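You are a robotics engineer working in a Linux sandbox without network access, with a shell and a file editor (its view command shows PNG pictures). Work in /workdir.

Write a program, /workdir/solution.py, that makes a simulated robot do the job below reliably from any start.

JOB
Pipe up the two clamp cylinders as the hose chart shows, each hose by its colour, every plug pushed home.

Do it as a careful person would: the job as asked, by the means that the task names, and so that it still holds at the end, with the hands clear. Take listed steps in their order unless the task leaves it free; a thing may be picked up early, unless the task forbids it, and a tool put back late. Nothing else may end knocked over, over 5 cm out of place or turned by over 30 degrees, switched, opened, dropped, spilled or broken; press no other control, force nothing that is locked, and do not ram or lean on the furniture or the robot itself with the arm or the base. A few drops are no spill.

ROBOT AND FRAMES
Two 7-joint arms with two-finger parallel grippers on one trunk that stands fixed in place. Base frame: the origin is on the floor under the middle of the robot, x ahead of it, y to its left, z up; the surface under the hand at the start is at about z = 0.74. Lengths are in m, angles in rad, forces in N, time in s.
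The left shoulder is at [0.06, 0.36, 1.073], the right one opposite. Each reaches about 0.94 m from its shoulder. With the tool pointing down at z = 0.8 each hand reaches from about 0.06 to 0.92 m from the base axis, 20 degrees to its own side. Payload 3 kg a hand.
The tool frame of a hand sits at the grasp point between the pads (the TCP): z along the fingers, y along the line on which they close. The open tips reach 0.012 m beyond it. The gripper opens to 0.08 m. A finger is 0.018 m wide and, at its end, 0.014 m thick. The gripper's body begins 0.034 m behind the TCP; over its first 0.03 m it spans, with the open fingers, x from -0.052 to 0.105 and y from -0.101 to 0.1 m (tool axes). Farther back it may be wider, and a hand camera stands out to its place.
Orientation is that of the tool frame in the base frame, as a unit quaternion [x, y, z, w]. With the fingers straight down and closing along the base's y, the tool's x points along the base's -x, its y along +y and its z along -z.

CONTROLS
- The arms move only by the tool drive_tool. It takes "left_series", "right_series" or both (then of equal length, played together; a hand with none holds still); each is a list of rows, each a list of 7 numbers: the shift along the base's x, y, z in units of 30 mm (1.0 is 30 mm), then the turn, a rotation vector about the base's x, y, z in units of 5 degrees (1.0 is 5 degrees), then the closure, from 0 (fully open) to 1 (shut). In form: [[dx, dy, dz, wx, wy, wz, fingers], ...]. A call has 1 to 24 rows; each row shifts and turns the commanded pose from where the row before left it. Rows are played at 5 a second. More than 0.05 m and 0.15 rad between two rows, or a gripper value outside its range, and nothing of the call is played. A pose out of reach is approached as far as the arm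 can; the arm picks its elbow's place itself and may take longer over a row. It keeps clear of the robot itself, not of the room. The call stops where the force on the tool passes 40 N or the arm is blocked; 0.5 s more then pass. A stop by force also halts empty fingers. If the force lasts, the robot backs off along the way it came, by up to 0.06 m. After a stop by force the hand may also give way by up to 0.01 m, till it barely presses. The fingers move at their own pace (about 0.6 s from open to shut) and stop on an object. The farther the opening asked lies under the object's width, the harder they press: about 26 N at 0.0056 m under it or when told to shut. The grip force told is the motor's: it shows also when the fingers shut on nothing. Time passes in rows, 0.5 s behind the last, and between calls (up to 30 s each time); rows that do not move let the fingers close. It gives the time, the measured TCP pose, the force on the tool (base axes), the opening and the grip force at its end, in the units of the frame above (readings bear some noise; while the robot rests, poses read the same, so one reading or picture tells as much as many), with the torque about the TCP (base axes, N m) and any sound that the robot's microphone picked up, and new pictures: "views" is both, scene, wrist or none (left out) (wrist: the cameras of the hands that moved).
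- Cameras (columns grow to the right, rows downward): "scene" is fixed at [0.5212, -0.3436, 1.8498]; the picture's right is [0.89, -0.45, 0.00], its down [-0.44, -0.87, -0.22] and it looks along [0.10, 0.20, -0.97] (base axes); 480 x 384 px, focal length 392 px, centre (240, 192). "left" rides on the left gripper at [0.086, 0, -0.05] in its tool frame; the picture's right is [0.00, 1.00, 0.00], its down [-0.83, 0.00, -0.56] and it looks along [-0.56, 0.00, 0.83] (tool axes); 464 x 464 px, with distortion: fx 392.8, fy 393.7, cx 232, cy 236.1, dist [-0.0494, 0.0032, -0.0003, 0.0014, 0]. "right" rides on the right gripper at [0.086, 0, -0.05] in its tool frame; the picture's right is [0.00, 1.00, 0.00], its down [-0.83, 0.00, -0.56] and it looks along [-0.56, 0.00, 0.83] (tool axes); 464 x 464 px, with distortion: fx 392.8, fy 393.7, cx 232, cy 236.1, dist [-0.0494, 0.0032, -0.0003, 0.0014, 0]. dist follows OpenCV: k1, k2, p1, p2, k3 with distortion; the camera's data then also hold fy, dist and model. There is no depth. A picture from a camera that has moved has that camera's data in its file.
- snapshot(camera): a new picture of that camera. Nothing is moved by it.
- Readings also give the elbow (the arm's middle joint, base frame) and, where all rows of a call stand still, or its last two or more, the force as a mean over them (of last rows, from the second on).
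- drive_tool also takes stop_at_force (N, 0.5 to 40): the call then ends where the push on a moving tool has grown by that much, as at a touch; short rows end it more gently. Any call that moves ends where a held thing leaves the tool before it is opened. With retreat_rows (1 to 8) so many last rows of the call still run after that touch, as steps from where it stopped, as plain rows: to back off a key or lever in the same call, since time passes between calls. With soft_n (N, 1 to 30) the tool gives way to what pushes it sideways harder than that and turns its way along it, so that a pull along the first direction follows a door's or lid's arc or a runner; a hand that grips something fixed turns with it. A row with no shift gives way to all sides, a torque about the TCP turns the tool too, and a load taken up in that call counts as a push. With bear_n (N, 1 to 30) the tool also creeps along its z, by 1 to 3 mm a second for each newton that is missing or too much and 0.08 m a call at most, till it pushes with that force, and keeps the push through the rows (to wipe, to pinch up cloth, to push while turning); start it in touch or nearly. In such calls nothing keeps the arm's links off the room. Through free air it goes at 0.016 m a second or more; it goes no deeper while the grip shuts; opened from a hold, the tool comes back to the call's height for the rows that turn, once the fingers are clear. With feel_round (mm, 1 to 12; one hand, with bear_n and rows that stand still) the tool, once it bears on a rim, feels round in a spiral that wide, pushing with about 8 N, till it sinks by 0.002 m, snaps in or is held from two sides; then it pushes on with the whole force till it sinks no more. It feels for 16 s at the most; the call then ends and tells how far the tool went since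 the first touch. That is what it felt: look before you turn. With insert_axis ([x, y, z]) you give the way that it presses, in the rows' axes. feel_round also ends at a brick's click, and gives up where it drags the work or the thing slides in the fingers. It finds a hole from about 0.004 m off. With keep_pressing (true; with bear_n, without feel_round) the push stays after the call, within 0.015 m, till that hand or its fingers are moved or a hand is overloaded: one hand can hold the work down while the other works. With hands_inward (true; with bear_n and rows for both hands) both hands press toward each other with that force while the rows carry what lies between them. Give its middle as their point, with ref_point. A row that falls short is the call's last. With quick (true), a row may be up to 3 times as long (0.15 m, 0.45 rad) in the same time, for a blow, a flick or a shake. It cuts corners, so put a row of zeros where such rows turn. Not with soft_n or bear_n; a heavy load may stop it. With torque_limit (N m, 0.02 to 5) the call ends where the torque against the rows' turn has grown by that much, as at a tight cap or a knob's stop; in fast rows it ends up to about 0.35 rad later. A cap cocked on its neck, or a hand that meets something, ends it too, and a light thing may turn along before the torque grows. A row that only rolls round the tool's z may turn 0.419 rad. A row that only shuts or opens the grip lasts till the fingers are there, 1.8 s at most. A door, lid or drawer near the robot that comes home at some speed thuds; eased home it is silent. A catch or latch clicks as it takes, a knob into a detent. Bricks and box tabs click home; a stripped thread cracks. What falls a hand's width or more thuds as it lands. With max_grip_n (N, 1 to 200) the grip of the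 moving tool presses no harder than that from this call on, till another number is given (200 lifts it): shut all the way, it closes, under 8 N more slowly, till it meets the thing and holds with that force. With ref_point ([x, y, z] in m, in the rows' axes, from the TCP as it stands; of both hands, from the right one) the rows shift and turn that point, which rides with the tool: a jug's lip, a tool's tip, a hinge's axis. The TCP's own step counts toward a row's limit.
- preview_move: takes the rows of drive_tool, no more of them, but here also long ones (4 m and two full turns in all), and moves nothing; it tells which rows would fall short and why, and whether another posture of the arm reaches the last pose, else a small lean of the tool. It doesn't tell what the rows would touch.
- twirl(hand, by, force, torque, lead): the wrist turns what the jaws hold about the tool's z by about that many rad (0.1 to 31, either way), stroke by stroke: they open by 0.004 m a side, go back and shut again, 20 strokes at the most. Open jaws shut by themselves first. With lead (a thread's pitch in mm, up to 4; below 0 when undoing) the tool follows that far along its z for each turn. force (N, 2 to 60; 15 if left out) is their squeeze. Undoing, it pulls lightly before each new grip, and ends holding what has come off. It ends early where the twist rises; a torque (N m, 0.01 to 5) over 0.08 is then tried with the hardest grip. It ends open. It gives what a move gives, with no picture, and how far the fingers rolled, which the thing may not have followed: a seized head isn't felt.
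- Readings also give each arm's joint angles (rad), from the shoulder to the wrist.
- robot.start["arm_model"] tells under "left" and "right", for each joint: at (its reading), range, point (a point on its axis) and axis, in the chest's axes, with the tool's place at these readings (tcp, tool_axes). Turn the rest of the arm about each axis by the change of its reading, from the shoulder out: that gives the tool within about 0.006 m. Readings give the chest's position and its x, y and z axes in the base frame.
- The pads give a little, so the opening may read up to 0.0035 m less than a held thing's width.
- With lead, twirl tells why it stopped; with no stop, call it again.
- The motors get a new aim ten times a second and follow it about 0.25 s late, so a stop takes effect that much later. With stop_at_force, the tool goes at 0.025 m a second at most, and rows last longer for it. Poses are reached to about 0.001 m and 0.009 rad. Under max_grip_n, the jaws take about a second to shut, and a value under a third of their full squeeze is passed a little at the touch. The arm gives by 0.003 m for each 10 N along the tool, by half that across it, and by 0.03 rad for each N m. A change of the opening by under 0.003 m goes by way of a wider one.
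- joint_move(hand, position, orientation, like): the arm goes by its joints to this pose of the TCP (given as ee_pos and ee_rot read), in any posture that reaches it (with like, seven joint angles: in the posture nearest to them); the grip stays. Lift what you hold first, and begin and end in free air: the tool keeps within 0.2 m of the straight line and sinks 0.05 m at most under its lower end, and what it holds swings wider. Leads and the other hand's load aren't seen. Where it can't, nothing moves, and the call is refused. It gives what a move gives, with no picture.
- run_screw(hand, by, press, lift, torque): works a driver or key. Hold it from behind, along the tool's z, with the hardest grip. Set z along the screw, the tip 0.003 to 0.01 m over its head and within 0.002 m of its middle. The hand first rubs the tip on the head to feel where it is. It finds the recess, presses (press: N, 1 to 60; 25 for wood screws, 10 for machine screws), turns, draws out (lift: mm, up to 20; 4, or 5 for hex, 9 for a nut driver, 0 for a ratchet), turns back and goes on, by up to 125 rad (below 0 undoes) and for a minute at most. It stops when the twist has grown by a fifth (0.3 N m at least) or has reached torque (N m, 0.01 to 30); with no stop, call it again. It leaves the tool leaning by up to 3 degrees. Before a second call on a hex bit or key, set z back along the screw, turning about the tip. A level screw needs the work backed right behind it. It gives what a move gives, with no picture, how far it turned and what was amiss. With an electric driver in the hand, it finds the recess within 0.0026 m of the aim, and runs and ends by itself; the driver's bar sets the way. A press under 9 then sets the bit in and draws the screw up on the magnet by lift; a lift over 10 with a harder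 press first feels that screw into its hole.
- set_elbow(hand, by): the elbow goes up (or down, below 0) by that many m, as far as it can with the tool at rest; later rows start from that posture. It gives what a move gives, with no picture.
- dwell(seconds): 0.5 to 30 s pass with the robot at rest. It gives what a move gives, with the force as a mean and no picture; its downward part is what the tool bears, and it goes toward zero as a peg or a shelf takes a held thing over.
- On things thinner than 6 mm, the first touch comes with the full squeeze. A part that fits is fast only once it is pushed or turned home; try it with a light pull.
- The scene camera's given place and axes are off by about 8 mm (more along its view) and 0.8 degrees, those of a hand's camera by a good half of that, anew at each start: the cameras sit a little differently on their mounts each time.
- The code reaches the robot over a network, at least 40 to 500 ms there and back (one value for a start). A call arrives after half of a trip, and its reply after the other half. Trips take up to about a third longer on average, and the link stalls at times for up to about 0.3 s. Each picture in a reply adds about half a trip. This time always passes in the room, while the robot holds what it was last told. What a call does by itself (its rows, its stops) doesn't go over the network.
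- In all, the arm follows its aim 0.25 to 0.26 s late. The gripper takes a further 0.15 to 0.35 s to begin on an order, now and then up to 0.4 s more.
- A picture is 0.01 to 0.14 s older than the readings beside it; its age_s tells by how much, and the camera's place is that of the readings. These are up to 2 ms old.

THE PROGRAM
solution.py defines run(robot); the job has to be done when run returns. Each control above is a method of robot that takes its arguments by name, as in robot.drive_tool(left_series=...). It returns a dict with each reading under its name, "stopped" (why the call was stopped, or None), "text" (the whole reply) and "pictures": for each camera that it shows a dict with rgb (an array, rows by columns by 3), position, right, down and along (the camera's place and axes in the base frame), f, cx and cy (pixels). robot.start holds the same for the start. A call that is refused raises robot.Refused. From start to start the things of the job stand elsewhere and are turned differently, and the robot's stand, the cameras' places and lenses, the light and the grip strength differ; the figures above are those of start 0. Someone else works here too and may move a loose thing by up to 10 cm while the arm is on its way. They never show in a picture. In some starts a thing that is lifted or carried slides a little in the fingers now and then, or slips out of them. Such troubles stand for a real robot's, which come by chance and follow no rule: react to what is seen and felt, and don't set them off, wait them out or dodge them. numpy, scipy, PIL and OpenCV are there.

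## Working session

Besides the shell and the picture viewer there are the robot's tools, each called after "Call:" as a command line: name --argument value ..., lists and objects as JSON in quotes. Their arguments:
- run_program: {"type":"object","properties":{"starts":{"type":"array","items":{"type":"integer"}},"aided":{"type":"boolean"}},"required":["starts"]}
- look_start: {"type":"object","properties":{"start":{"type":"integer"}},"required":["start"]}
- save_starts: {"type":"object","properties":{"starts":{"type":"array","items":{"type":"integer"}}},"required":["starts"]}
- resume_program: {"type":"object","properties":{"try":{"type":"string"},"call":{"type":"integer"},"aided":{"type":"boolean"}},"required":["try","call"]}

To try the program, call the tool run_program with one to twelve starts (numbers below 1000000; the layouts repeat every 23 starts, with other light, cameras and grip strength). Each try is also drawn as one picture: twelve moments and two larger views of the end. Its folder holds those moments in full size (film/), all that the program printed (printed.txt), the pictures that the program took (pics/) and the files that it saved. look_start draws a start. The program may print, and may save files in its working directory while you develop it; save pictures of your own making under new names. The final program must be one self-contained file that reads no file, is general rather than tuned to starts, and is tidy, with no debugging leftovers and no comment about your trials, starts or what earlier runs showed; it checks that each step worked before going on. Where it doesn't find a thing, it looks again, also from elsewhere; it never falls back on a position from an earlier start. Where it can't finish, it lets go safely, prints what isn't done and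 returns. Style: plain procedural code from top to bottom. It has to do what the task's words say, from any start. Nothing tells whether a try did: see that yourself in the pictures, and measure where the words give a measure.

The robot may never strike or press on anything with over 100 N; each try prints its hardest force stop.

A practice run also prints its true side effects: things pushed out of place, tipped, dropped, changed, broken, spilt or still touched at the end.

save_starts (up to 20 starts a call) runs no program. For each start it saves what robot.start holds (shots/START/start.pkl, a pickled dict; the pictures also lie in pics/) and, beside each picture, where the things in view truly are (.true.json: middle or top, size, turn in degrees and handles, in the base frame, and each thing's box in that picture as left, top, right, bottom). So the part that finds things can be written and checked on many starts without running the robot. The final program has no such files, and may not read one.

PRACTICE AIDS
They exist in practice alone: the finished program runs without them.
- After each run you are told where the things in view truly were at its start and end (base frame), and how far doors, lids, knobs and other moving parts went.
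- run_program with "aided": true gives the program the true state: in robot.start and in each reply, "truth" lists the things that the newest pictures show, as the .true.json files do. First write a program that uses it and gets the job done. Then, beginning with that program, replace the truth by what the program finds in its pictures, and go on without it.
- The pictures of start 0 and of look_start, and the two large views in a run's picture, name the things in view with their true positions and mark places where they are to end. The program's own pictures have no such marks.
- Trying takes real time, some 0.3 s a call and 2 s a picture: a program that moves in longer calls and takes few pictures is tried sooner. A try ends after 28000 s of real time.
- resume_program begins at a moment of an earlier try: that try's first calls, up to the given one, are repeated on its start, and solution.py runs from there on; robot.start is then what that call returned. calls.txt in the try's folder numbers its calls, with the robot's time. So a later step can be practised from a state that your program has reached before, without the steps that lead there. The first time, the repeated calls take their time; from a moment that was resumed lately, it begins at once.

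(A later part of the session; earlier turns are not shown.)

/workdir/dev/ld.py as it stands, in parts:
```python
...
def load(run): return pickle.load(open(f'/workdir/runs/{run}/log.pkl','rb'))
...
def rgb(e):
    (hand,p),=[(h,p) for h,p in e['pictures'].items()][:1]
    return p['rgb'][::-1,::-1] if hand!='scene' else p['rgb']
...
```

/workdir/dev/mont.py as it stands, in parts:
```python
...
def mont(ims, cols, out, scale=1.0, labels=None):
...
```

```bash
cd /workdir; ls; ls dev runs; cat dev/p1_head.py dev/p2_motion.py
```

```text
dev
pics
runs
shots
solution.py
start0
v
dev:
base.py
c0.npy
c1.py
e1.py
e2.py
e3.py
e4.py
hook.py
ld.py
m1.py
m2.py
m3.py
mont.py
p1_head.py
p2_motion.py
p3_cam.py
panels.pkl

runs:
002_start1
004_start0
005_start0
006_start0
007_start0
008_start1
008_start12
008_start13
008_start14
008_start20
008_start9
"""Pipe up the two clamp cylinders as the hose chart shows.

The hand cameras find the ports, and are calibrated on them, and read the chart.
Each hose is then lifted by one plug, the other hand takes the plug that hangs
down, and the two plugs are pushed home one after the other and tried with a pull.

Lengths are in metres. A hand's attitude is (yaw, pitch, roll) in degrees: yaw is
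the heading of a plug held in it, pitch leans the fingers toward that heading, and
roll turns the hand about the plug.
"""
import cv2
import numpy as np
from scipy.optimize import least_squares, minimize
from scipy.spatial.transform import Rotation

HANDS = ("left", "right")
SIDE = {"left": 1, "right": -1}
OTHER = {"left": "right", "right": "left"}
UP = np.array([0.0, 0.0, 1.0])
COLOURS = ("yellow", "blue", "green", "white", "red")

# The rail. Its frame sits on port 3: x into the ports, y to the left, z up.
PORTS = {"TOE A": 0.192, "TOE B": 0.148, "1": 0.070, "2": 0.035, "3": 0.0, "4": -0.035,
         "P": -0.070, "HEEL A": -0.128, "HEEL B": -0.172, "AIR": -0.275}
PORT_HEIGHT = 0.044
RING_RADIUS = 0.0078


# ---------------------------------------------------------------- moving

def unit(v):
    return np.asarray(v, float) / np.linalg.norm(v)


def attitude(angles):
    """The tool's rotation for (yaw, pitch, roll)."""
    yaw, pitch, roll = angles
    return Rotation.from_euler("ZXY", [yaw, roll, 180 - pitch], degrees=True)


def tool_pose(cell, hand):
    reply = cell["reply"]
    return np.array(reply[hand + "_ee_pos"]), Rotation.from_quat(reply[hand + "_ee_rot"])


def opening(cell, hand):
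    return cell["reply"][hand + "_width"]


def drive(cell, rows, **options):
    """Play rows for one or both hands, in as many calls as they need."""
    count = max(len(r) for r in rows.values())
    for first in range(0, count, 24):
        series = {hand + "_series": r[first:first + 24] for hand, r in rows.items()}
        cell["reply"] = cell["robot"].drive_tool(**series, **options)
        if cell["reply"]["stopped"]:
            for hand in rows:
                cell["aim"][hand] = tool_pose(cell, hand)
                cell["angles"][hand] = angles_near(cell["aim"][hand][1], cell["angles"][hand])
            return False
    return True


def angles_near(rotation, guess):
    """The (yaw, pitch, roll) of a rotation, with the yaw unwrapped toward a guess."""
    yaw, roll, tilt = rotation.as_euler("ZXY", degrees=True)
    yaw = guess[0] + (yaw - guess[0] + 180) % 360 - 180
    return np.array([yaw, (360 - tilt) % 360 - 180, roll])


def path_rows(cell, hand, places, angles):
    """Rows that take the commanded pose through the given places and attitudes."""
    place, turn = cell["aim"][hand]
    rows = []
    for p, a in zip(places, angles):
        rotation = attitude(a)
        step = np.degrees((rotation * turn.inv()).as_rotvec()) / 5
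        rows.append([*((p - place) / 0.03), *step, cell["grip"][hand]])
        place, turn = p, rotation
    return [[float(v) for v in row] for row in rows]


def move(cell, ways, speed=0.2, ease=0, **options):
    """Move hands through their (place, angles) waypoints together; True if they got there.

    With ease, the way is taken in that many rows that start and end gently, so that
    a hanging plug is not set swinging.
    """
    knots = {hand: np.array([[*cell["aim"][hand][0], *cell["angles"][hand]]]
                            + [[*p, *a] for p, a in way], float) for hand, way in ways.items()}
    steps = np.array([np.diff(k, axis=0) for k in knots.values()])
    need = np.maximum(np.linalg.norm(steps[..., :3], axis=2) / (speed / 5),
                      np.abs(steps[..., 3:]).sum(axis=2) / 7.5).max(axis=0)
    marks = np.r_[0, np.cumsum(np.maximum(np.ceil(need), 1))]
    times = np.arange(1, marks[-1] + 1)
    if ease:
        count = max(ease, 2 * int(marks[-1]))
        phase = np.arange(1, count + 1) / count
        times = marks[-1] * (phase - np.sin(2 * np.pi * phase) / (2 * np.pi))
    rows = {}
    for hand, k in knots.items():
        path = np.array([np.interp(times, marks, column) for column in k.T]).T
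        rows[hand] = path_rows(cell, hand, path[:, :3], path[:, 3:])
        cell["aim"][hand] = (k[-1, :3], attitude(k[-1, 3:]))
        cell["angles"][hand] = k[-1, 3:]
    if not drive(cell, rows, **options):
        return False
    return all(np.linalg.norm(tool_pose(cell, hand)[0] - k[-1, :3]) < 0.008
               for hand, k in knots.items())


def go(cell, hand, place, angles=None, **options):
    angles = cell["angles"][hand] if angles is None else angles
    return move(cell, {hand: [(place, angles)]}, **options)


def shift(cell, hand, by, **options):
    return go(cell, hand, cell["aim"][hand][0] + by, **options)


def set_grip(cell, hand, width):
    """Open the fingers to a width, or shut them with 0."""
    cell["grip"][hand] = 1 - width / 0.08
    drive(cell, {hand: [[0, 0, 0, 0, 0, 0, cell["grip"][hand]]]})


def wait(cell, seconds):
    cell["reply"] = cell["robot"].dwell(seconds=seconds)


def park(cell, *hands):
    """Take empty hands up and out to their own sides."""
    ways = {}
    for hand in hands:
        place = cell["aim"][hand][0]
        above = np.array([place[0], place[1], max(place[2], 0.95)])
        ways[hand] = [(above, cell["angles"][hand]), ([0.55, 0.48 * SIDE[hand], 1.02], (0, 0, 0))]
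    return move(cell, ways)
```

```bash
cd /workdir/dev; cat p3_cam.py e4.py hook.py ld.py mont.py
```

```text
# ---------------------------------------------------------------- cameras

def look(cell, hand):
    """A new picture from a hand's camera, with its mount's correction applied."""
    picture = cell["robot"].snapshot(camera=hand)["pictures"][hand]
    axes = np.array([picture["right"], picture["down"], picture["along"]]).T
    view = {"hand": hand, "rgb": picture["rgb"], "dist": np.array(picture["dist"], float),
            "lens": np.array([[picture["f"], 0, picture["cx"]],
                              [0, picture["fy"], picture["cy"]], [0, 0, 1.0]]),
            "told": (np.array(picture["position"]), Rotation.from_matrix(axes).as_matrix())}
    return mounted(view, cell["mount"][hand])


def mounted(view, mount):
    place, axes = view["told"]
    return dict(view, place=place + axes @ mount[:3],
                axes=axes @ Rotation.from_rotvec(mount[3:]).as_matrix())


def project(view, points):
    """Pixels of base-frame points; points beside or behind the camera land far outside."""
    q = (np.asarray(points) - view["place"]) @ view["axes"]
    xy = np.clip(q[..., :2] / np.maximum(q[..., 2:], 1e-4), -1.5, 1.5)
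    x, y = xy[..., 0], xy[..., 1]
    k1, k2, p1, p2 = view["dist"][:4]
    r2 = x * x + y * y
    radial = 1 + k1 * r2 + k2 * r2 * r2
    bent = np.stack([x * radial + 2 * p1 * x * y + p2 * (r2 + 2 * x * x),
                     y * radial + p1 * (r2 + 2 * y * y) + 2 * p2 * x * y], axis=-1)
    return bent * np.diag(view["lens"])[:2] + view["lens"][:2, 2]


def rays(view, pixels):
    pixels = np.array(pixels, float).reshape(-1, 1, 2)
    flat = cv2.undistortPoints(pixels, view["lens"], view["dist"])[:, 0]
    return np.c_[flat, np.ones(len(flat))] @ view["axes"].T


def on_level(view, pixels, height):
    """Where the rays through pixels meet a level plane."""
    d = rays(view, pixels)
    return view["place"] + d * ((height - view["place"][2]) / np.minimum(d[:, 2:], -1e-3))


# ---------------------------------------------------------------- the rail

def rail_axes(rail):
    return Rotation.from_euler("z", rail[3]).as_matrix()


def from_rail(rail, points):
    return rail[:3] + np.asarray(points, float) @ rail_axes(rail).T


def to_rail(rail, points):
    return (np.asarray(points) - rail[:3]) @ rail_axes(rail)


def port_places(rail):
    return from_rail(rail, [[0, y, 0] for y in PORTS.values()])


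def find_rings(view):
    """Pixel centres of the brass rings: yellowish ellipses with a hole."""
    big = cv2.resize(view["rgb"].astype(np.float32), None, fx=3, fy=3, interpolation=cv2.INTER_CUBIC)
    brass = cv2.GaussianBlur((big[..., 0] + big[..., 1]) / 2 - big[..., 2], (0, 0), 1.5)
    groups = []
    for level in range(12, 100, 7):
        contours, tree = cv2.findContours((brass > level).astype(np.uint8),
                                          cv2.RETR_CCOMP, cv2.CHAIN_APPROX_NONE)
        for contour, links in zip(contours, tree[0] if contours else []):
            if links[3] >= 0 or links[2] < 0 or not 60 < len(contour) < 900:
                continue
            centre, size, _ = cv2.fitEllipse(contour)
            fill = cv2.contourArea(contour) / (np.pi * size[0] * size[1] / 4)
            inside = contour.min() > 2 and contour.max() < len(brass) - 3
            if inside and abs(fill - 1) < 0.02 and min(size) > 0.4 * max(size):
                centre = (np.array(centre) + 0.5) / 3 - 0.5
                group = next((g for g in groups if np.linalg.norm(g[0] - centre) < 4), None)
                if group is None:
                    groups.append([centre])
                else:
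                    group.append(centre)
    return np.array([np.median(g, axis=0) for g in groups if len(g) > 1]).reshape(-1, 2)


def match_ports(points):
    """The rail pose that puts the most ports on the given ring places, and their number."""
    best = (0, None)
    for point in points:
        for y in PORTS.values():
            for yaw in np.radians(np.arange(-20, 20.1, 1.0)):
                rail = np.array([point[0] + y * np.sin(yaw), point[1] - y * np.cos(yaw), point[2], yaw])
                gaps = np.linalg.norm(port_places(rail)[:, None] - points, axis=2).min(axis=1)
                score = np.exp(-(gaps / 0.012) ** 2).sum()
                if score > best[0]:
                    best = (score, rail)
    return best


def ring_pixels(view, rail):
    """Where the middles of the rings' outlines fall in a picture."""
    angle = np.linspace(0, 2 * np.pi, 32, endpoint=False)
    circle = RING_RADIUS * np.c_[0 * angle, np.cos(angle), np.sin(angle)] @ rail_axes(rail).T
    outline = project(view, port_places(rail)[:, None] + circle)
    return (outline.min(axis=1) + outline.max(axis=1)) / 2


def ring_sightings(view, rail, within):
    """(port index, pixel) for each ring seen within a distance of where a port should be."""
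    expected = ring_pixels(view, rail)
    depth = np.linalg.norm(port_places(rail) - view["place"], axis=1)
    sightings = []
    for pixel in view["rings"]:
        gaps = np.linalg.norm(expected - pixel, axis=1) * depth / view["lens"][0, 0]
        if gaps.min() < within:
            sightings.append((int(gaps.argmin()), pixel))
    return sightings


def adjust(cell, views, within):
    """Fit the rail's pose and both camera mounts to the rings; gives the misses in pixels."""
    seen = [(v, ring_sightings(mounted(v, cell["mount"][v["hand"]]), cell["rail"], within)) for v in views]
    seen = [(v, [k for k, _ in s], np.array([p for _, p in s])) for v, s in seen if s]
    slack = np.tile([0.005, 0.005, 0.012, 0.012, 0.012, 0.012], 2)

    def misses(x):
        mounts = dict(zip(HANDS, x[4:].reshape(2, 6)))
        parts = [(ring_pixels(mounted(v, mounts[v["hand"]]), x[:4])[k] - p).ravel() for v, k, p in seen]
        return np.concatenate(parts + [0.5 * x[4:] / slack])

    start = np.r_[cell["rail"], cell["mount"]["left"], cell["mount"]["right"]]
    fit = least_squares(misses, start, loss="soft_l1", f_scale=0.7, x_scale=0.001)
    cell["rail"] = fit.x[:4]
    cell["mount"] = dict(zip(HANDS, fit.x[4:].reshape(2, 6)))
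    return np.linalg.norm(fit.fun[:-12].reshape(-1, 2), axis=1)


def aim_camera(target, distance, angles):
    """The tool place that has a target in the middle of the hand's picture."""
    eye = np.array([0.086, 0, -0.05]) + distance * np.array([-0.56, 0, 0.83])
    return np.asarray(target) - attitude(angles).apply(eye)


def find_rail(cell):
    """Find the ports from above, then measure them and the camera mounts from close by."""
    views = []
    for x, y, z in ((0.62, 0.17, 0.96), (0.66, 0.25, 0.93), (0.54, 0.16, 0.95), (0.66, 0.36, 0.97)):
        move(cell, {hand: [([x, y * SIDE[hand], z], (0, 8, 0))] for hand in HANDS})
        for hand in HANDS:
            view = look(cell, hand)
            views.append(dict(view, rings=find_rings(view)))
        points = [on_level(v, v["rings"], cell["table"] + PORT_HEIGHT) for v in views if len(v["rings"])]
        score, cell["rail"] = match_ports(np.concatenate(points)) if points else (0, None)
        if score > 6.5:
            break
    else:
        return False
    adjust(cell, views, 0.016)
    for hand in HANDS:
        park(cell, OTHER[hand])
        side = SIDE[hand]
        for along, distance, angles in ((0.08, 0.21, (0, -8, 0)), (0.13, 0.19, (-35, 12, 0)),
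                                        (0.10, 0.17, (0, 32, 0)), (0.03, 0.17, (35, 12, 0)),
                                        (0.06, 0.21, (0, 5, -24)), (0.13, 0.21, (0, 5, 24)),
                                        (0.05, 0.15, (0, 15, 0)), (0.16, 0.15, (0, 15, 0))):
            angles = np.array(angles) * [side, 1, side]
            target = from_rail(cell["rail"], [0, side * along - 0.02, 0])
            place = aim_camera(target, distance, angles)
            place[2] = max(place[2], cell["table"] + 0.145)
            go(cell, hand, place, angles)
            view = look(cell, hand)
            views.append(dict(view, rings=find_rings(view)))
        adjust(cell, views, 0.014)
        park(cell, hand)
    misses = adjust(cell, views, 0.004)
    cell["table"] = cell["rail"][2] - PORT_HEIGHT
    return len(misses) >= 40 and np.median(misses) < 1.5

def new_cell(robot):
    cell = {"robot": robot, "reply": robot.start, "table": 0.74, "rail": None,
            "mount": {hand: np.zeros(6) for hand in HANDS}, "grip": {hand: 0.0 for hand in HANDS}}
    cell["aim"] = {hand: tool_pose(cell, hand) for hand in HANDS}
    cell["angles"] = {hand: angles_near(cell["aim"][hand][1], (0, 0, 0)) for hand in HANDS}
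    return cell

def run(robot):
    cell = new_cell(robot)
    ok = find_rail(cell)
    print(ok, np.round(cell['rail'], 4), {h: np.round(m * 1000, 1) for h, m in cell['mount'].items()})
    for hand, y in (('left', 0.08), ('right', -0.12)):
        go(cell, hand, [0.66, cell['rail'][1] + y, 1.0], (0, 40, 0)); look(cell, hand); park(cell, hand)
    for y, x in ((0.45, 0.64), (0.2, 0.6)):
        move(cell, {h: [([x, y * SIDE[h], 1.02], (0, -10, 0))] for h in HANDS})
        for h in HANDS: look(cell, h)
    move(cell, {h: [([0.55, 0.6 * SIDE[h], 1.25], (0, 0, 0))] for h in HANDS})
    for h in HANDS: look(cell, h)


# ---- dev logging
import pickle as _pk, time as _tm, traceback as _tb
LOG = []
TAG = ['']
class _Spy:
    def __init__(s, r): s.r = r; s.start = r.start; s.Refused = r.Refused; s.last = r.start; s.n = 0
    def __getattr__(s, name):
        f = getattr(s.r, name)
        def call(**kw):
            out = f(**kw); s.n += 1
            if 'time' in out: s.last = out
            ex = [l for l in out['text'].split('\n') if not l.startswith(('left_', 'right_', 'chest', 'time', 'taken', 'left joints', 'right joints'))]
            if ex and name != 'preview_move': print('   #%d t=%s %s: %s' % (s.n, s.last['time'], name, ' | '.join(ex)[:260]))
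            if out.get('pictures'):
                import sys
                fr = sys._getframe(1); st = []
                while fr and len(st) < 4: st.append(fr.f_code.co_name); fr = fr.f_back
                c = CELL[0]
                LOG.append({'n': s.n, 'stack': st, 'pictures': out['pictures'], 'truth': out.get('truth'), 'last': {k: v for k, v in s.last.items() if k not in ('pictures', 'text', 'arm_model', 'truth')},
                            'cell': _pk.loads(_pk.dumps({k: v for k, v in c.items() if k not in ('robot', 'reply') and not k.startswith('_')}))})
            s.truth = out.get('truth') or getattr(s, 'truth', None)
            return out
        return call
CELL = [None]
_new_cell = new_cell
def new_cell(robot):
    CELL[0] = _new_cell(robot); return CELL[0]
_run = run
def run(robot):
    t0 = _tm.time()
    try:
        _run(_Spy(robot))
    except Exception:
        _tb.print_exc(); print(_tb.format_exc())
    _pk.dump(LOG, open('log.pkl', 'wb'))
    print('real s', round(_tm.time() - t0), 'pics', len(LOG))
import sys,pickle,glob,numpy as np,cv2
sys.path.insert(0,'/workdir/dev')
from mont import mont
from scipy.spatial.transform import Rotation
def load(run): return pickle.load(open(f'/workdir/runs/{run}/log.pkl','rb'))
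def view_of(S,e,cell=None):
    cell=cell or e['cell']
    (hand,p),=[(h,p) for h,p in e['pictures'].items() if h!='scene']
    class R:
        def snapshot(s,camera): return {'pictures':{hand:p}}
    return S.look(dict(cell,robot=R()),hand)
def rgb(e):
    (hand,p),=[(h,p) for h,p in e['pictures'].items()][:1]
    return p['rgb'][::-1,::-1] if hand!='scene' else p['rgb']
def parts(*names):
    import types
    m=types.ModuleType('S'); src=''.join(open('/workdir/dev/'+n).read() for n in names)
    open('/tmp/parts.py','w').write(src)
    exec(compile(src,'/tmp/parts.py','exec'),m.__dict__); return m
import sys, pickle
from PIL import Image, ImageDraw
def mont(ims, cols, out, scale=1.0, labels=None):
    ims=[Image.fromarray(i) if not isinstance(i,Image.Image) else i for i in ims]
    w=int(max(i.width for i in ims)*scale); h=int(max(i.height for i in ims)*scale)
    W=Image.new('RGB',(w*cols,h*((len(ims)+cols-1)//cols)))
    for k,i in enumerate(ims):
        j=i.resize((int(i.width*scale),int(i.height*scale)),Image.LANCZOS)
        if labels: ImageDraw.Draw(j).text((3,3),str(labels[k]),fill=(255,255,0))
        W.paste(j,(w*(k%cols),h*(k//cols)))
    W.save(out)
```

```bash
cd /workdir/dev; cat e3.py; cat base.py | head -150
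```

```text
def push(robot, h, N):
    r = note(robot.drive_tool(**{h + '_series': [[0, 0, 0, 0, 0, 0, 1]] * 10}, bear_n=18, insert_axis=[1, 0, 0], feel_round=4, views='wrist')); keep(r, h)
    print('push', r['time'], r[h + '_ee_pos'], r[h + '_force'], r['stopped'], extra(r), tr(r, N))
def run(robot):
    note(robot.start)
    go(robot, 'right', [0.62, -0.2, 0.95], orient(-90, 0))
    go2(robot, [{'right': ([0.64, -0.12, 0.9], orient(-90, -75))}])
    h = 'left'; N = 'red plug'
    hd = np.array([np.cos(np.radians(94)), np.sin(np.radians(94)), 0])
    c = np.array([0.655, 0.373, 0.747]) - 0.005 * hd
    R = orient(94, 15)
    go(robot, h, c + [0, 0, 0.06], R, 0.7)
    fine(robot, h, c + [0, 0, 0.02], R)
    r = go(robot, h, c + [0, 0, 0.0], R, step=0.003, stop_at_force=3)
    r = go(robot, h, pose(h)[0], R, 1.0, views='wrist')
    p, R1 = pose(h)
    off = R1.inv().apply(c - p); print('off', off, tr(r, N))
    R = orient(90, 15)
    go(robot, h, p + [0, 0.12, 0.06], R, views='scene')
    go(robot, h, [0.66, 0.5, 1.18], R, views='scene')
    r = go(robot, h, [0.64, 0.12, 1.18], R, step=0.025, views='scene')
    for k in range(10):
        r = shot(robot, 'right'); t = tr(r, N); print(r.get('time'), t)
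        if k > 3: note(robot.dwell(seconds=1.3))
    print([x for x in r['truth'] if x['name'].startswith('red')])
    c2 = min((np.array(x[0]) for x in t), key=lambda v: v[2]) + [0, 0, 0.005]
    R2 = orient(-90, -75)
    g = c2 - R2.apply([0, 0, 0.004])
    for d in [0.08, 0.04, 0.0]:
        r = go(robot, 'right', g - R2.apply([0, 0, d]), R2, 0.3, views='wrist'); print(tr(r, N))
    r = go(robot, 'right', g, R2, 1, views='wrist'); print(tr(r, N))
    off2 = pose('right')[1].inv().apply(c2 - pose('right')[0]); print(off2)
    p1 = pose('left')[0]; p2 = pose('right')[0]
    way = []
    for s in np.linspace(0, 1, 5)[1:]:
        a = np.arctan2(p1[2] - p2[2], p1[1] - p2[1]) * (1 - s); d = np.linalg.norm(p1 - p2) * (1 - s) + 0.3 * s
        q = p2 * (1 - s) + s * np.array([0.64, -0.1, 0.9])
        way.append({'right': (q, orient(-90, -75 + 90 * s)), 'left': (q + [0, d * np.cos(a), d * np.sin(a)], R)})
    r = go2(robot, way, views='both'); print(tr(r, N))
    R0 = orient(0, 15)
    port = np.array([0.7654, -0.3555, 0.784])
    pre = port - [0.0275 + 0.005, 0, 0] - R0.apply(off2)
    go2(robot, [{'right': (pre + [-0.03, 0, 0.09], R0), 'left': ([0.63, -0.08, 0.88], orient(70, 15))},
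                {'right': (pre, R0), 'left': ([0.63, -0.08, 0.83], orient(70, 15))}], views='both')
    fine(robot, 'right', pre, R0); print(tr(shot(robot, 'right'), N))
    push(robot, 'right', N)
    go(robot, 'right', pose('right')[0] - [0.004, 0, 0], None)
    go(robot, 'right', pose('right')[0], None, 0.72)
    go(robot, 'right', pose('right')[0] + [-0.01, 0, 0.08], None, views='wrist')
    go(robot, 'right', [0.6, -0.5, 1.0], None)
    port = np.array([0.7654, -0.1505, 0.784])
    for roll in [0, -8, -14, -20]:
        R0 = orient(0, 15, roll)
        r = robot.preview_move(left_series=rows_to(*pose('left'), port - [0.0175, 0, 0] - R0.apply(off), R0, 1, n=8)); print(roll, r['text'])
    R0 = orient(0, 15, -14)
    pre = port - [0.0275 + 0.005, 0, 0] - R0.apply(off)
    go2(robot, [{'left': (pre + [-0.03, 0, 0.06], R0)}, {'left': (pre, R0)}], views='both')
    fine(robot, 'left', pre, R0); print(tr(shot(robot, 'left'), N))
    push(robot, 'left', N)
    go(robot, 'left', pose('left')[0] - [0.004, 0, 0], None)
    go(robot, 'left', pose('left')[0], None, 0.72)
    go(robot, 'left', pose('left')[0] + [-0.02, 0.02, 0.08], None, views='wrist')
    go(robot, 'left', [0.6, 0.4, 1.0], orient(), views='both')
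    go(robot, 'right', [0.66, -0.25, 0.92], orient(), views='both')
    dump()
import numpy as np, pickle, time
from scipy.spatial.transform import Rotation as Rot

DOWN = Rot.from_quat([0, 1, 0, 0])
S = {}
LOG = []

def note(r):
    S['r'] = r
    return r

def pose(h):
    r = S['r']
    return np.array(r[h + '_ee_pos']), Rot.from_quat(r[h + '_ee_rot'])

def orient(yaw=0, pitch=0, roll=0):
    # pitch>0: fingers point toward the heading
    return Rot.from_euler('z', yaw, degrees=True) * Rot.from_euler('x', roll, degrees=True) * Rot.from_euler('y', -pitch, degrees=True) * DOWN

def rows_to(p0, R0, p, R, g, step=0.04, turn=0.14, n=None):
    d = np.array(p) - p0
    w = (R * R0.inv()).as_rotvec()
    n = n or max(1, int(np.ceil(max(np.linalg.norm(d) / step, np.linalg.norm(w) / turn))))
    return [list(d / n / 0.03) + list(np.degrees(w) / n / 5) + [g] for _ in range(n)]

def go(robot, h, p, R=None, g=None, step=0.04, turn=0.14, **kw):
    p0, R0 = pose(h)
    if R is None: R = R0
    if g is not None: S['g' + h] = g
    rows = rows_to(p0, R0, p, R, S.get('g' + h, 0), step, turn)
    while rows:
        r = note(robot.drive_tool(**{h + '_series': rows[:24]}, **(kw if len(rows) <= 24 else {k: v for k, v in kw.items() if k != 'views'})))
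        rows = rows[24:]
        if r['stopped']:
            print('stopped', r['stopped'])
            break
    p1, R1 = pose(h)
    print('go', h, np.round(p, 4), 'err', np.round((p1 - p) * 1000, 1), np.round(np.degrees((R1 * R.inv()).as_rotvec()), 2), 'F', r[h + '_force'], 'w', r[h + '_width'], 't', r['time'])
    keep(r, h)
    return r

def keep(r, h):
    if r.get('pictures'):
        LOG.append(dict(r))

def dump():
    pickle.dump(LOG, open('log.pkl', 'wb'))

def tr(r, name):
    return [(t['centre'], t['yaw'], t['tilt']) for t in r.get('truth', []) if t['name'] == name]
def shot(robot, *cams):
    for c in cams:
        r = robot.snapshot(camera=c); LOG.append(dict(r))
    return r
def fine(robot, h, p, R):
    for _ in range(3):
        r = go(robot, h, p, R)
        if np.linalg.norm(pose(h)[0] - p) < 0.0007: break
def extra(r):
    return [l for l in r['text'].split('\n') if not l.startswith(('left', 'right', 'chest', 'time'))]

def go2(robot, way, **kw):
    # way: list of dicts hand -> (p, R)
    cur = {h: pose(h) for h in way[0]}
    rows = {h: [] for h in way[0]}
    for w in way:
        n = max(len(rows_to(*cur[h], *w[h], 0)) for h in w)
        for h in w:
            rows[h] += rows_to(*cur[h], *w[h], S.get('g' + h, 0), n=n); cur[h] = (np.array(w[h][0]), w[h][1])
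    n = len(rows[h])
    for i in range(0, n, 24):
        r = note(robot.drive_tool(**{h + '_series': rows[h][i:i + 24] for h in rows}, **(kw if i + 24 >= n else {})))
        if r['stopped']: print('stopped', r['stopped']); break
    for h in rows:
        p1, R1 = pose(h)
        print('go2', h, np.round(p1, 3), 'err', np.round((p1 - cur[h][0]) * 1000, 1), np.round(np.degrees((R1 * cur[h][1].inv()).magnitude()), 2), 'F', r[h + '_force'], 'w', r[h + '_width'], 't', r['time'], r[h + '_joint angles'], extra(r))
    keep(r, h)
    return r
```

```bash
cd /workdir/dev; python3 -c "
from ld import *
ims=[];lab=[]
for s in (1,9,12):
    L=load(f'008_start{s}')
    for i in (20,22,23,21):
        ims.append(rgb(L[i])); lab.append(f'{s}:{i}')
mont(ims,4,'/workdir/v/a.png',1.0,lab)
"; ls ../runs/007_start0 ../runs/007_start0/pics | head -60
```

```text
../runs/007_start0:
calls.txt
film
film.png
log.pkl
pics
printed.txt
solution.py

../runs/007_start0/pics:
000_left.json
000_left.png
000_right.json
000_right.png
000_scene.json
000_scene.png
010_left.json
010_left.png
011_scene.json
011_scene.png
012_scene.json
012_scene.png
013_scene.json
013_scene.png
014_right.json
014_right.png
015_right.json
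015_right.png
016_right.json
016_right.png
017_right.json
017_right.png
018_right.json
018_right.png
020_right.json
020_right.png
022_right.json
022_right.png
025_right.json
025_right.png
027_right.json
027_right.png
029_right.json
029_right.png
032_right.json
032_right.png
033_right.json
033_right.png
034_right.json
034_right.png
035_right.json
035_right.png
036_left.json
036_left.png
036_right.json
036_right.png
036_scene.json
036_scene.png
037_left.json
037_left.png
```

View /workdir/start0/pics/000_scene.png

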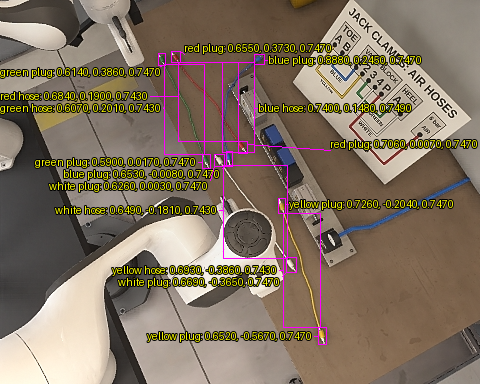

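View /workdir/v/a.png

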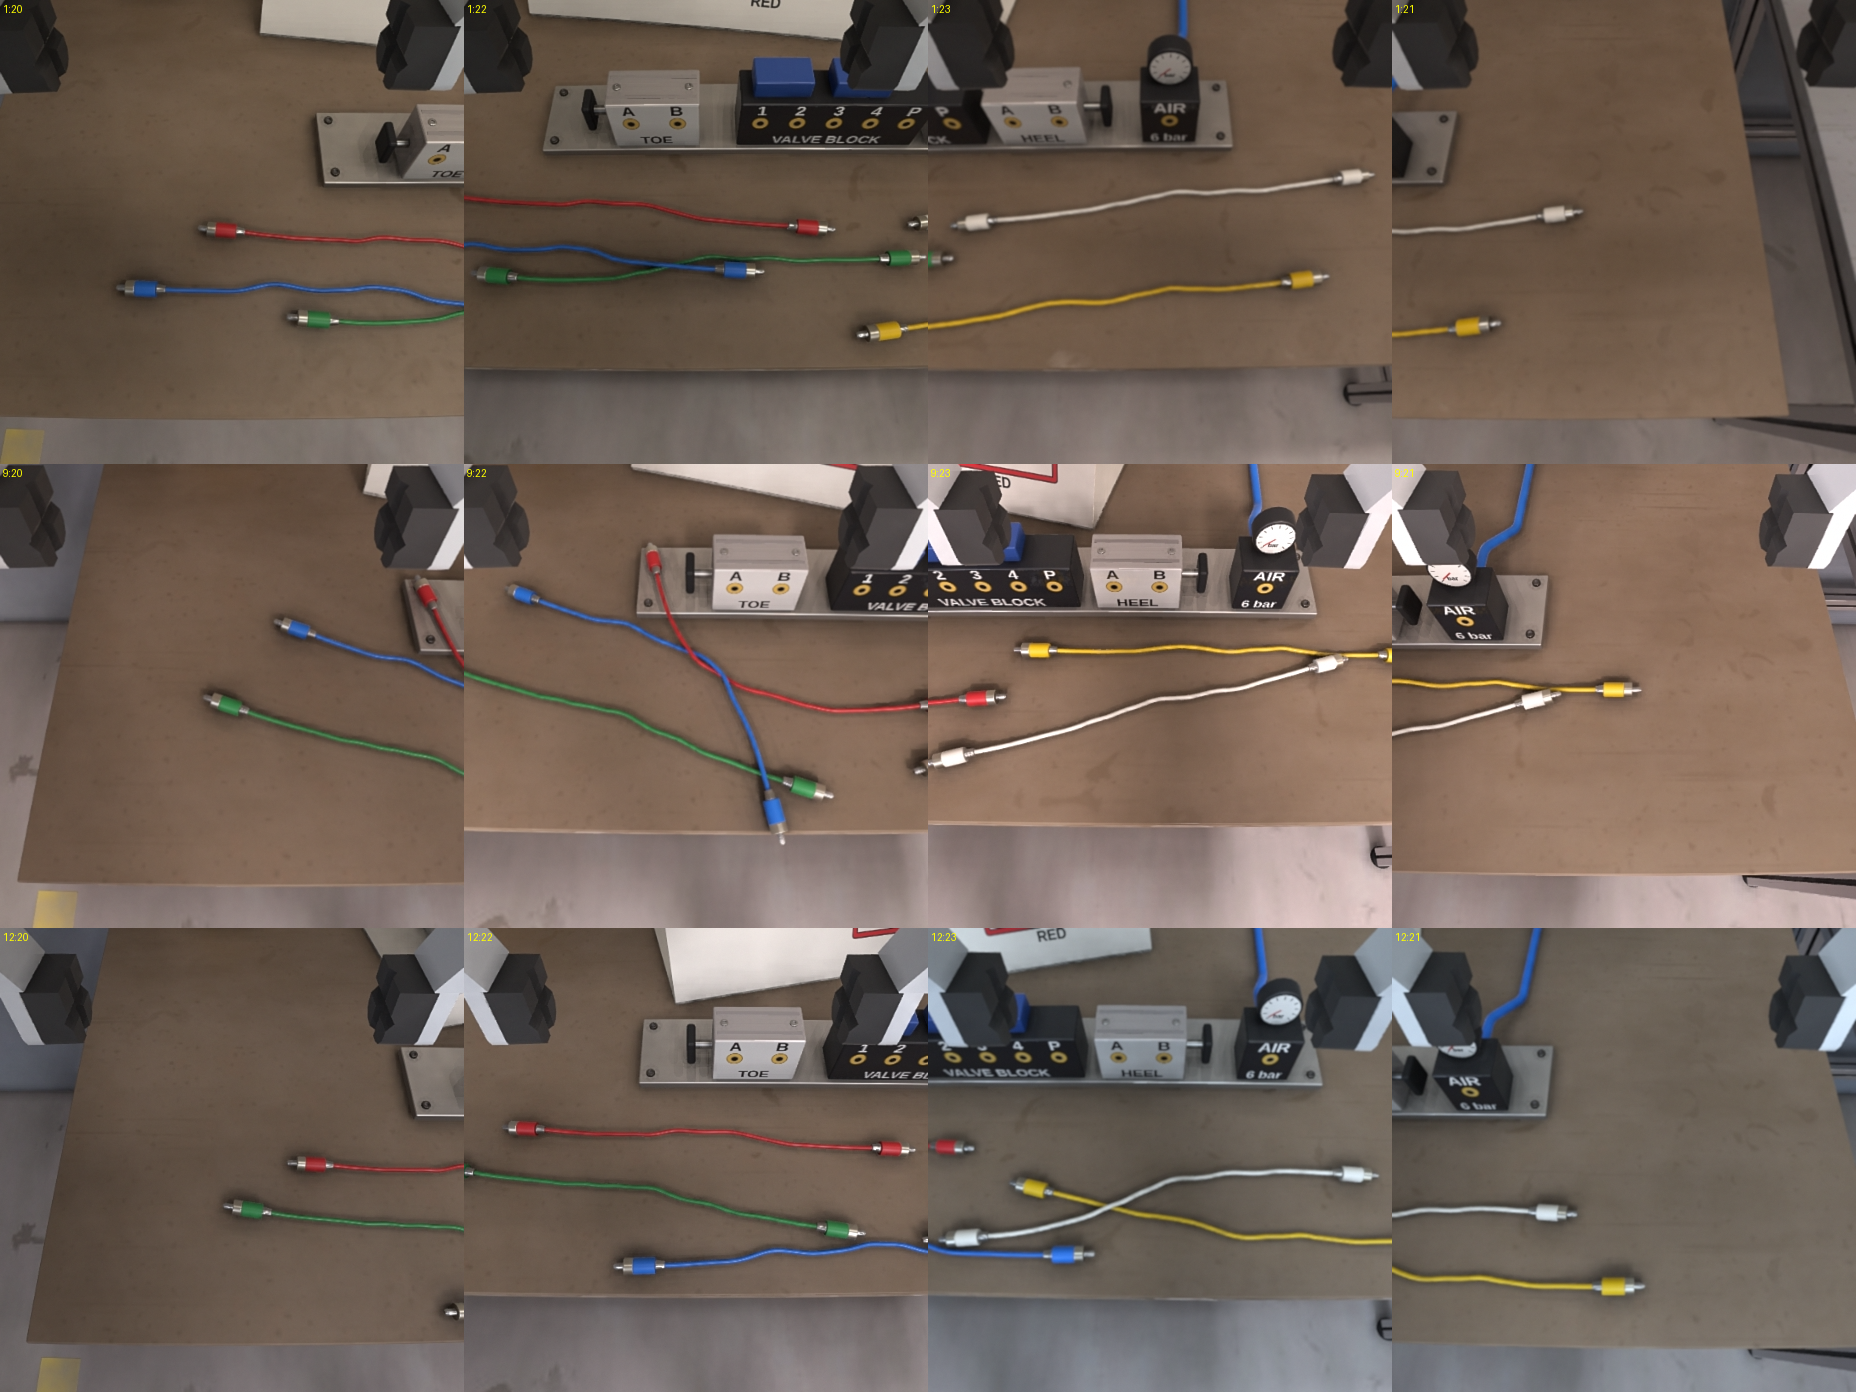

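View /workdir/runs/007_start0/film.png

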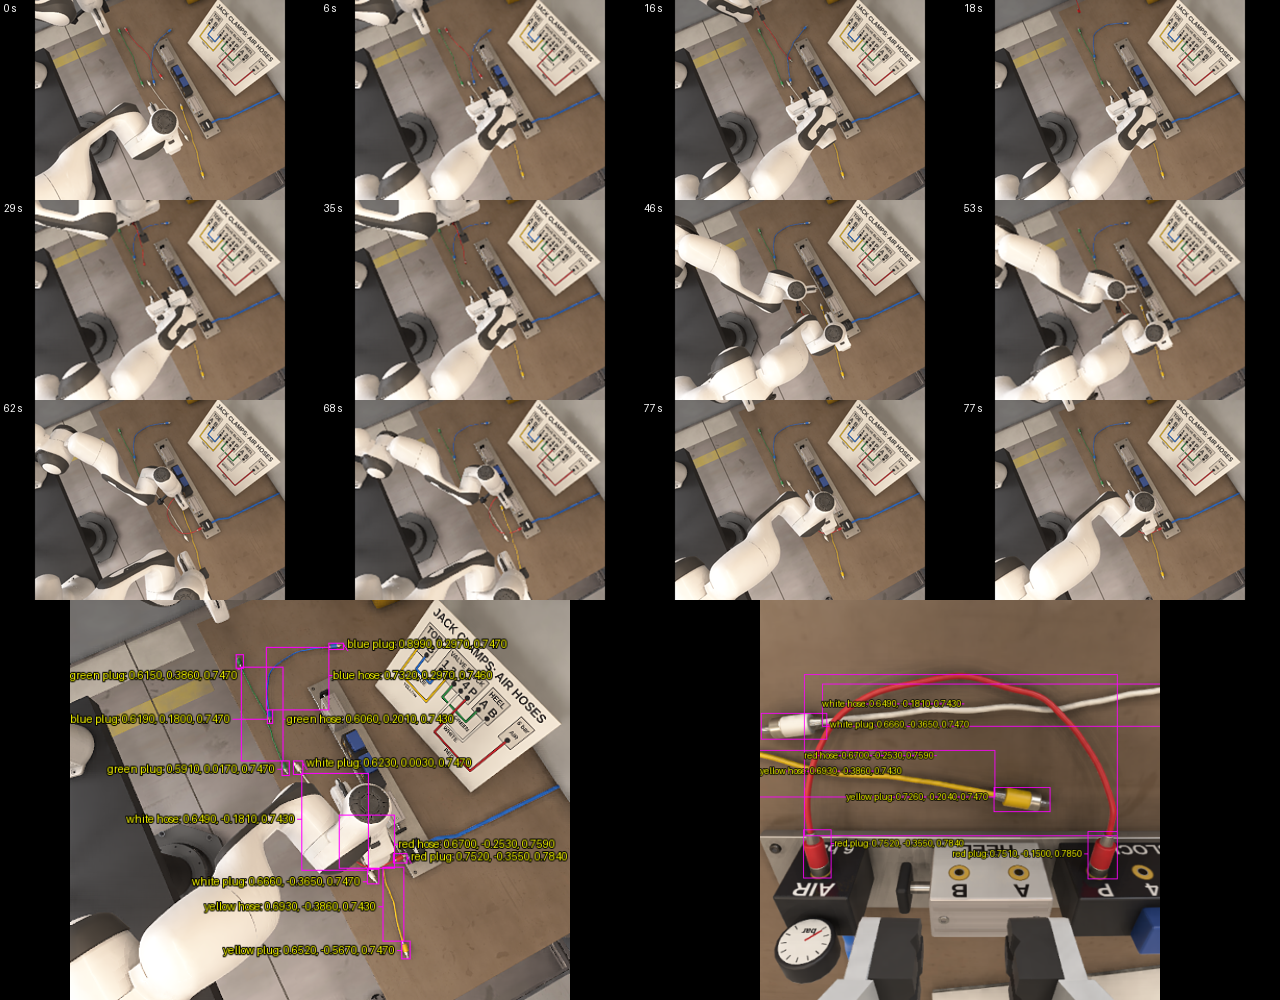

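```bash
cd /workdir/dev; python3 -c "
from ld import *
from PIL import Image
fs=sorted(glob.glob('../runs/007_start0/pics/*_right.png')+glob.glob('../runs/007_start0/pics/*_left.png'))
print([f.split('/')[-1] for f in fs])
sel=['010_left','018_right','025_right','027_right','029_right','032_right','035_right','036_left']
ims=[np.array(Image.open(f'../runs/007_start0/pics/{s}.png').convert('RGB'))[::-1,::-1] for s in sel]
mont(ims,4,'/workdir/v/a.png',1.0,sel)
"; cat ../runs/007_start0/calls.txt | cut -c1-110 | head -70
```

```text
['000_left.png', '000_right.png', '010_left.png', '014_right.png', '015_right.png', '016_right.png', '017_right.png', '018_right.png', '020_right.png', '022_right.png', '025_right.png', '027_right.png', '029_right.png', '032_right.png', '033_right.png', '034_right.png', '035_right.png', '036_left.png', '036_right.png', '037_left.png', '037_right.png', '041_right.png', '042_right.png', '046_right.png', '053_left.png', '057_left.png', '058_left.png', '062_left.png', '063_left.png', '064_right.png']
1 3.0 s drive_tool
2 5.6 s drive_tool
3 8.6 s drive_tool
4 9.3 s drive_tool
5 10.1 s drive_tool
6 10.9 s drive_tool
7 12.8 s drive_tool
8 14.1 s drive_tool
9 15.5 s drive_tool
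10 18.1 s drive_tool
11 22.0 s drive_tool
12 22.1 s snapshot
13 22.3 s snapshot
14 22.4 s snapshot
15 22.5 s snapshot
16 22.6 s snapshot
17 24.6 s dwell
18 24.6 s snapshot
19 26.6 s dwell
20 26.6 s snapshot
21 28.6 s dwell
22 28.7 s snapshot
23 30.6 s dwell
24 30.7 s snapshot
25 32.6 s dwell
26 32.7 s snapshot
27 34.6 s dwell
28 35.6 s drive_tool
29 36.6 s drive_tool
30 37.4 s drive_tool
31 38.8 s drive_tool
32 42.0 s drive_tool
33 45.7 s drive_tool
34 46.6 s drive_tool
35 47.4 s drive_tool
36 48.2 s drive_tool
37 48.2 s snapshot
38 53.0 s drive_tool
39 53.8 s drive_tool
40 55.7 s drive_tool
41 56.9 s drive_tool
42 58.7 s drive_tool
43 58.8 s preview_move
44 58.9 s preview_move
45 58.9 s preview_move
46 59.0 s preview_move
47 62.0 s drive_tool
48 62.8 s drive_tool
49 63.6 s drive_tool
50 64.4 s drive_tool
51 64.5 s snapshot
52 68.2 s drive_tool
53 69.0 s drive_tool
54 70.6 s drive_tool
55 71.8 s drive_tool
56 75.2 s drive_tool
57 77.2 s drive_tool
```

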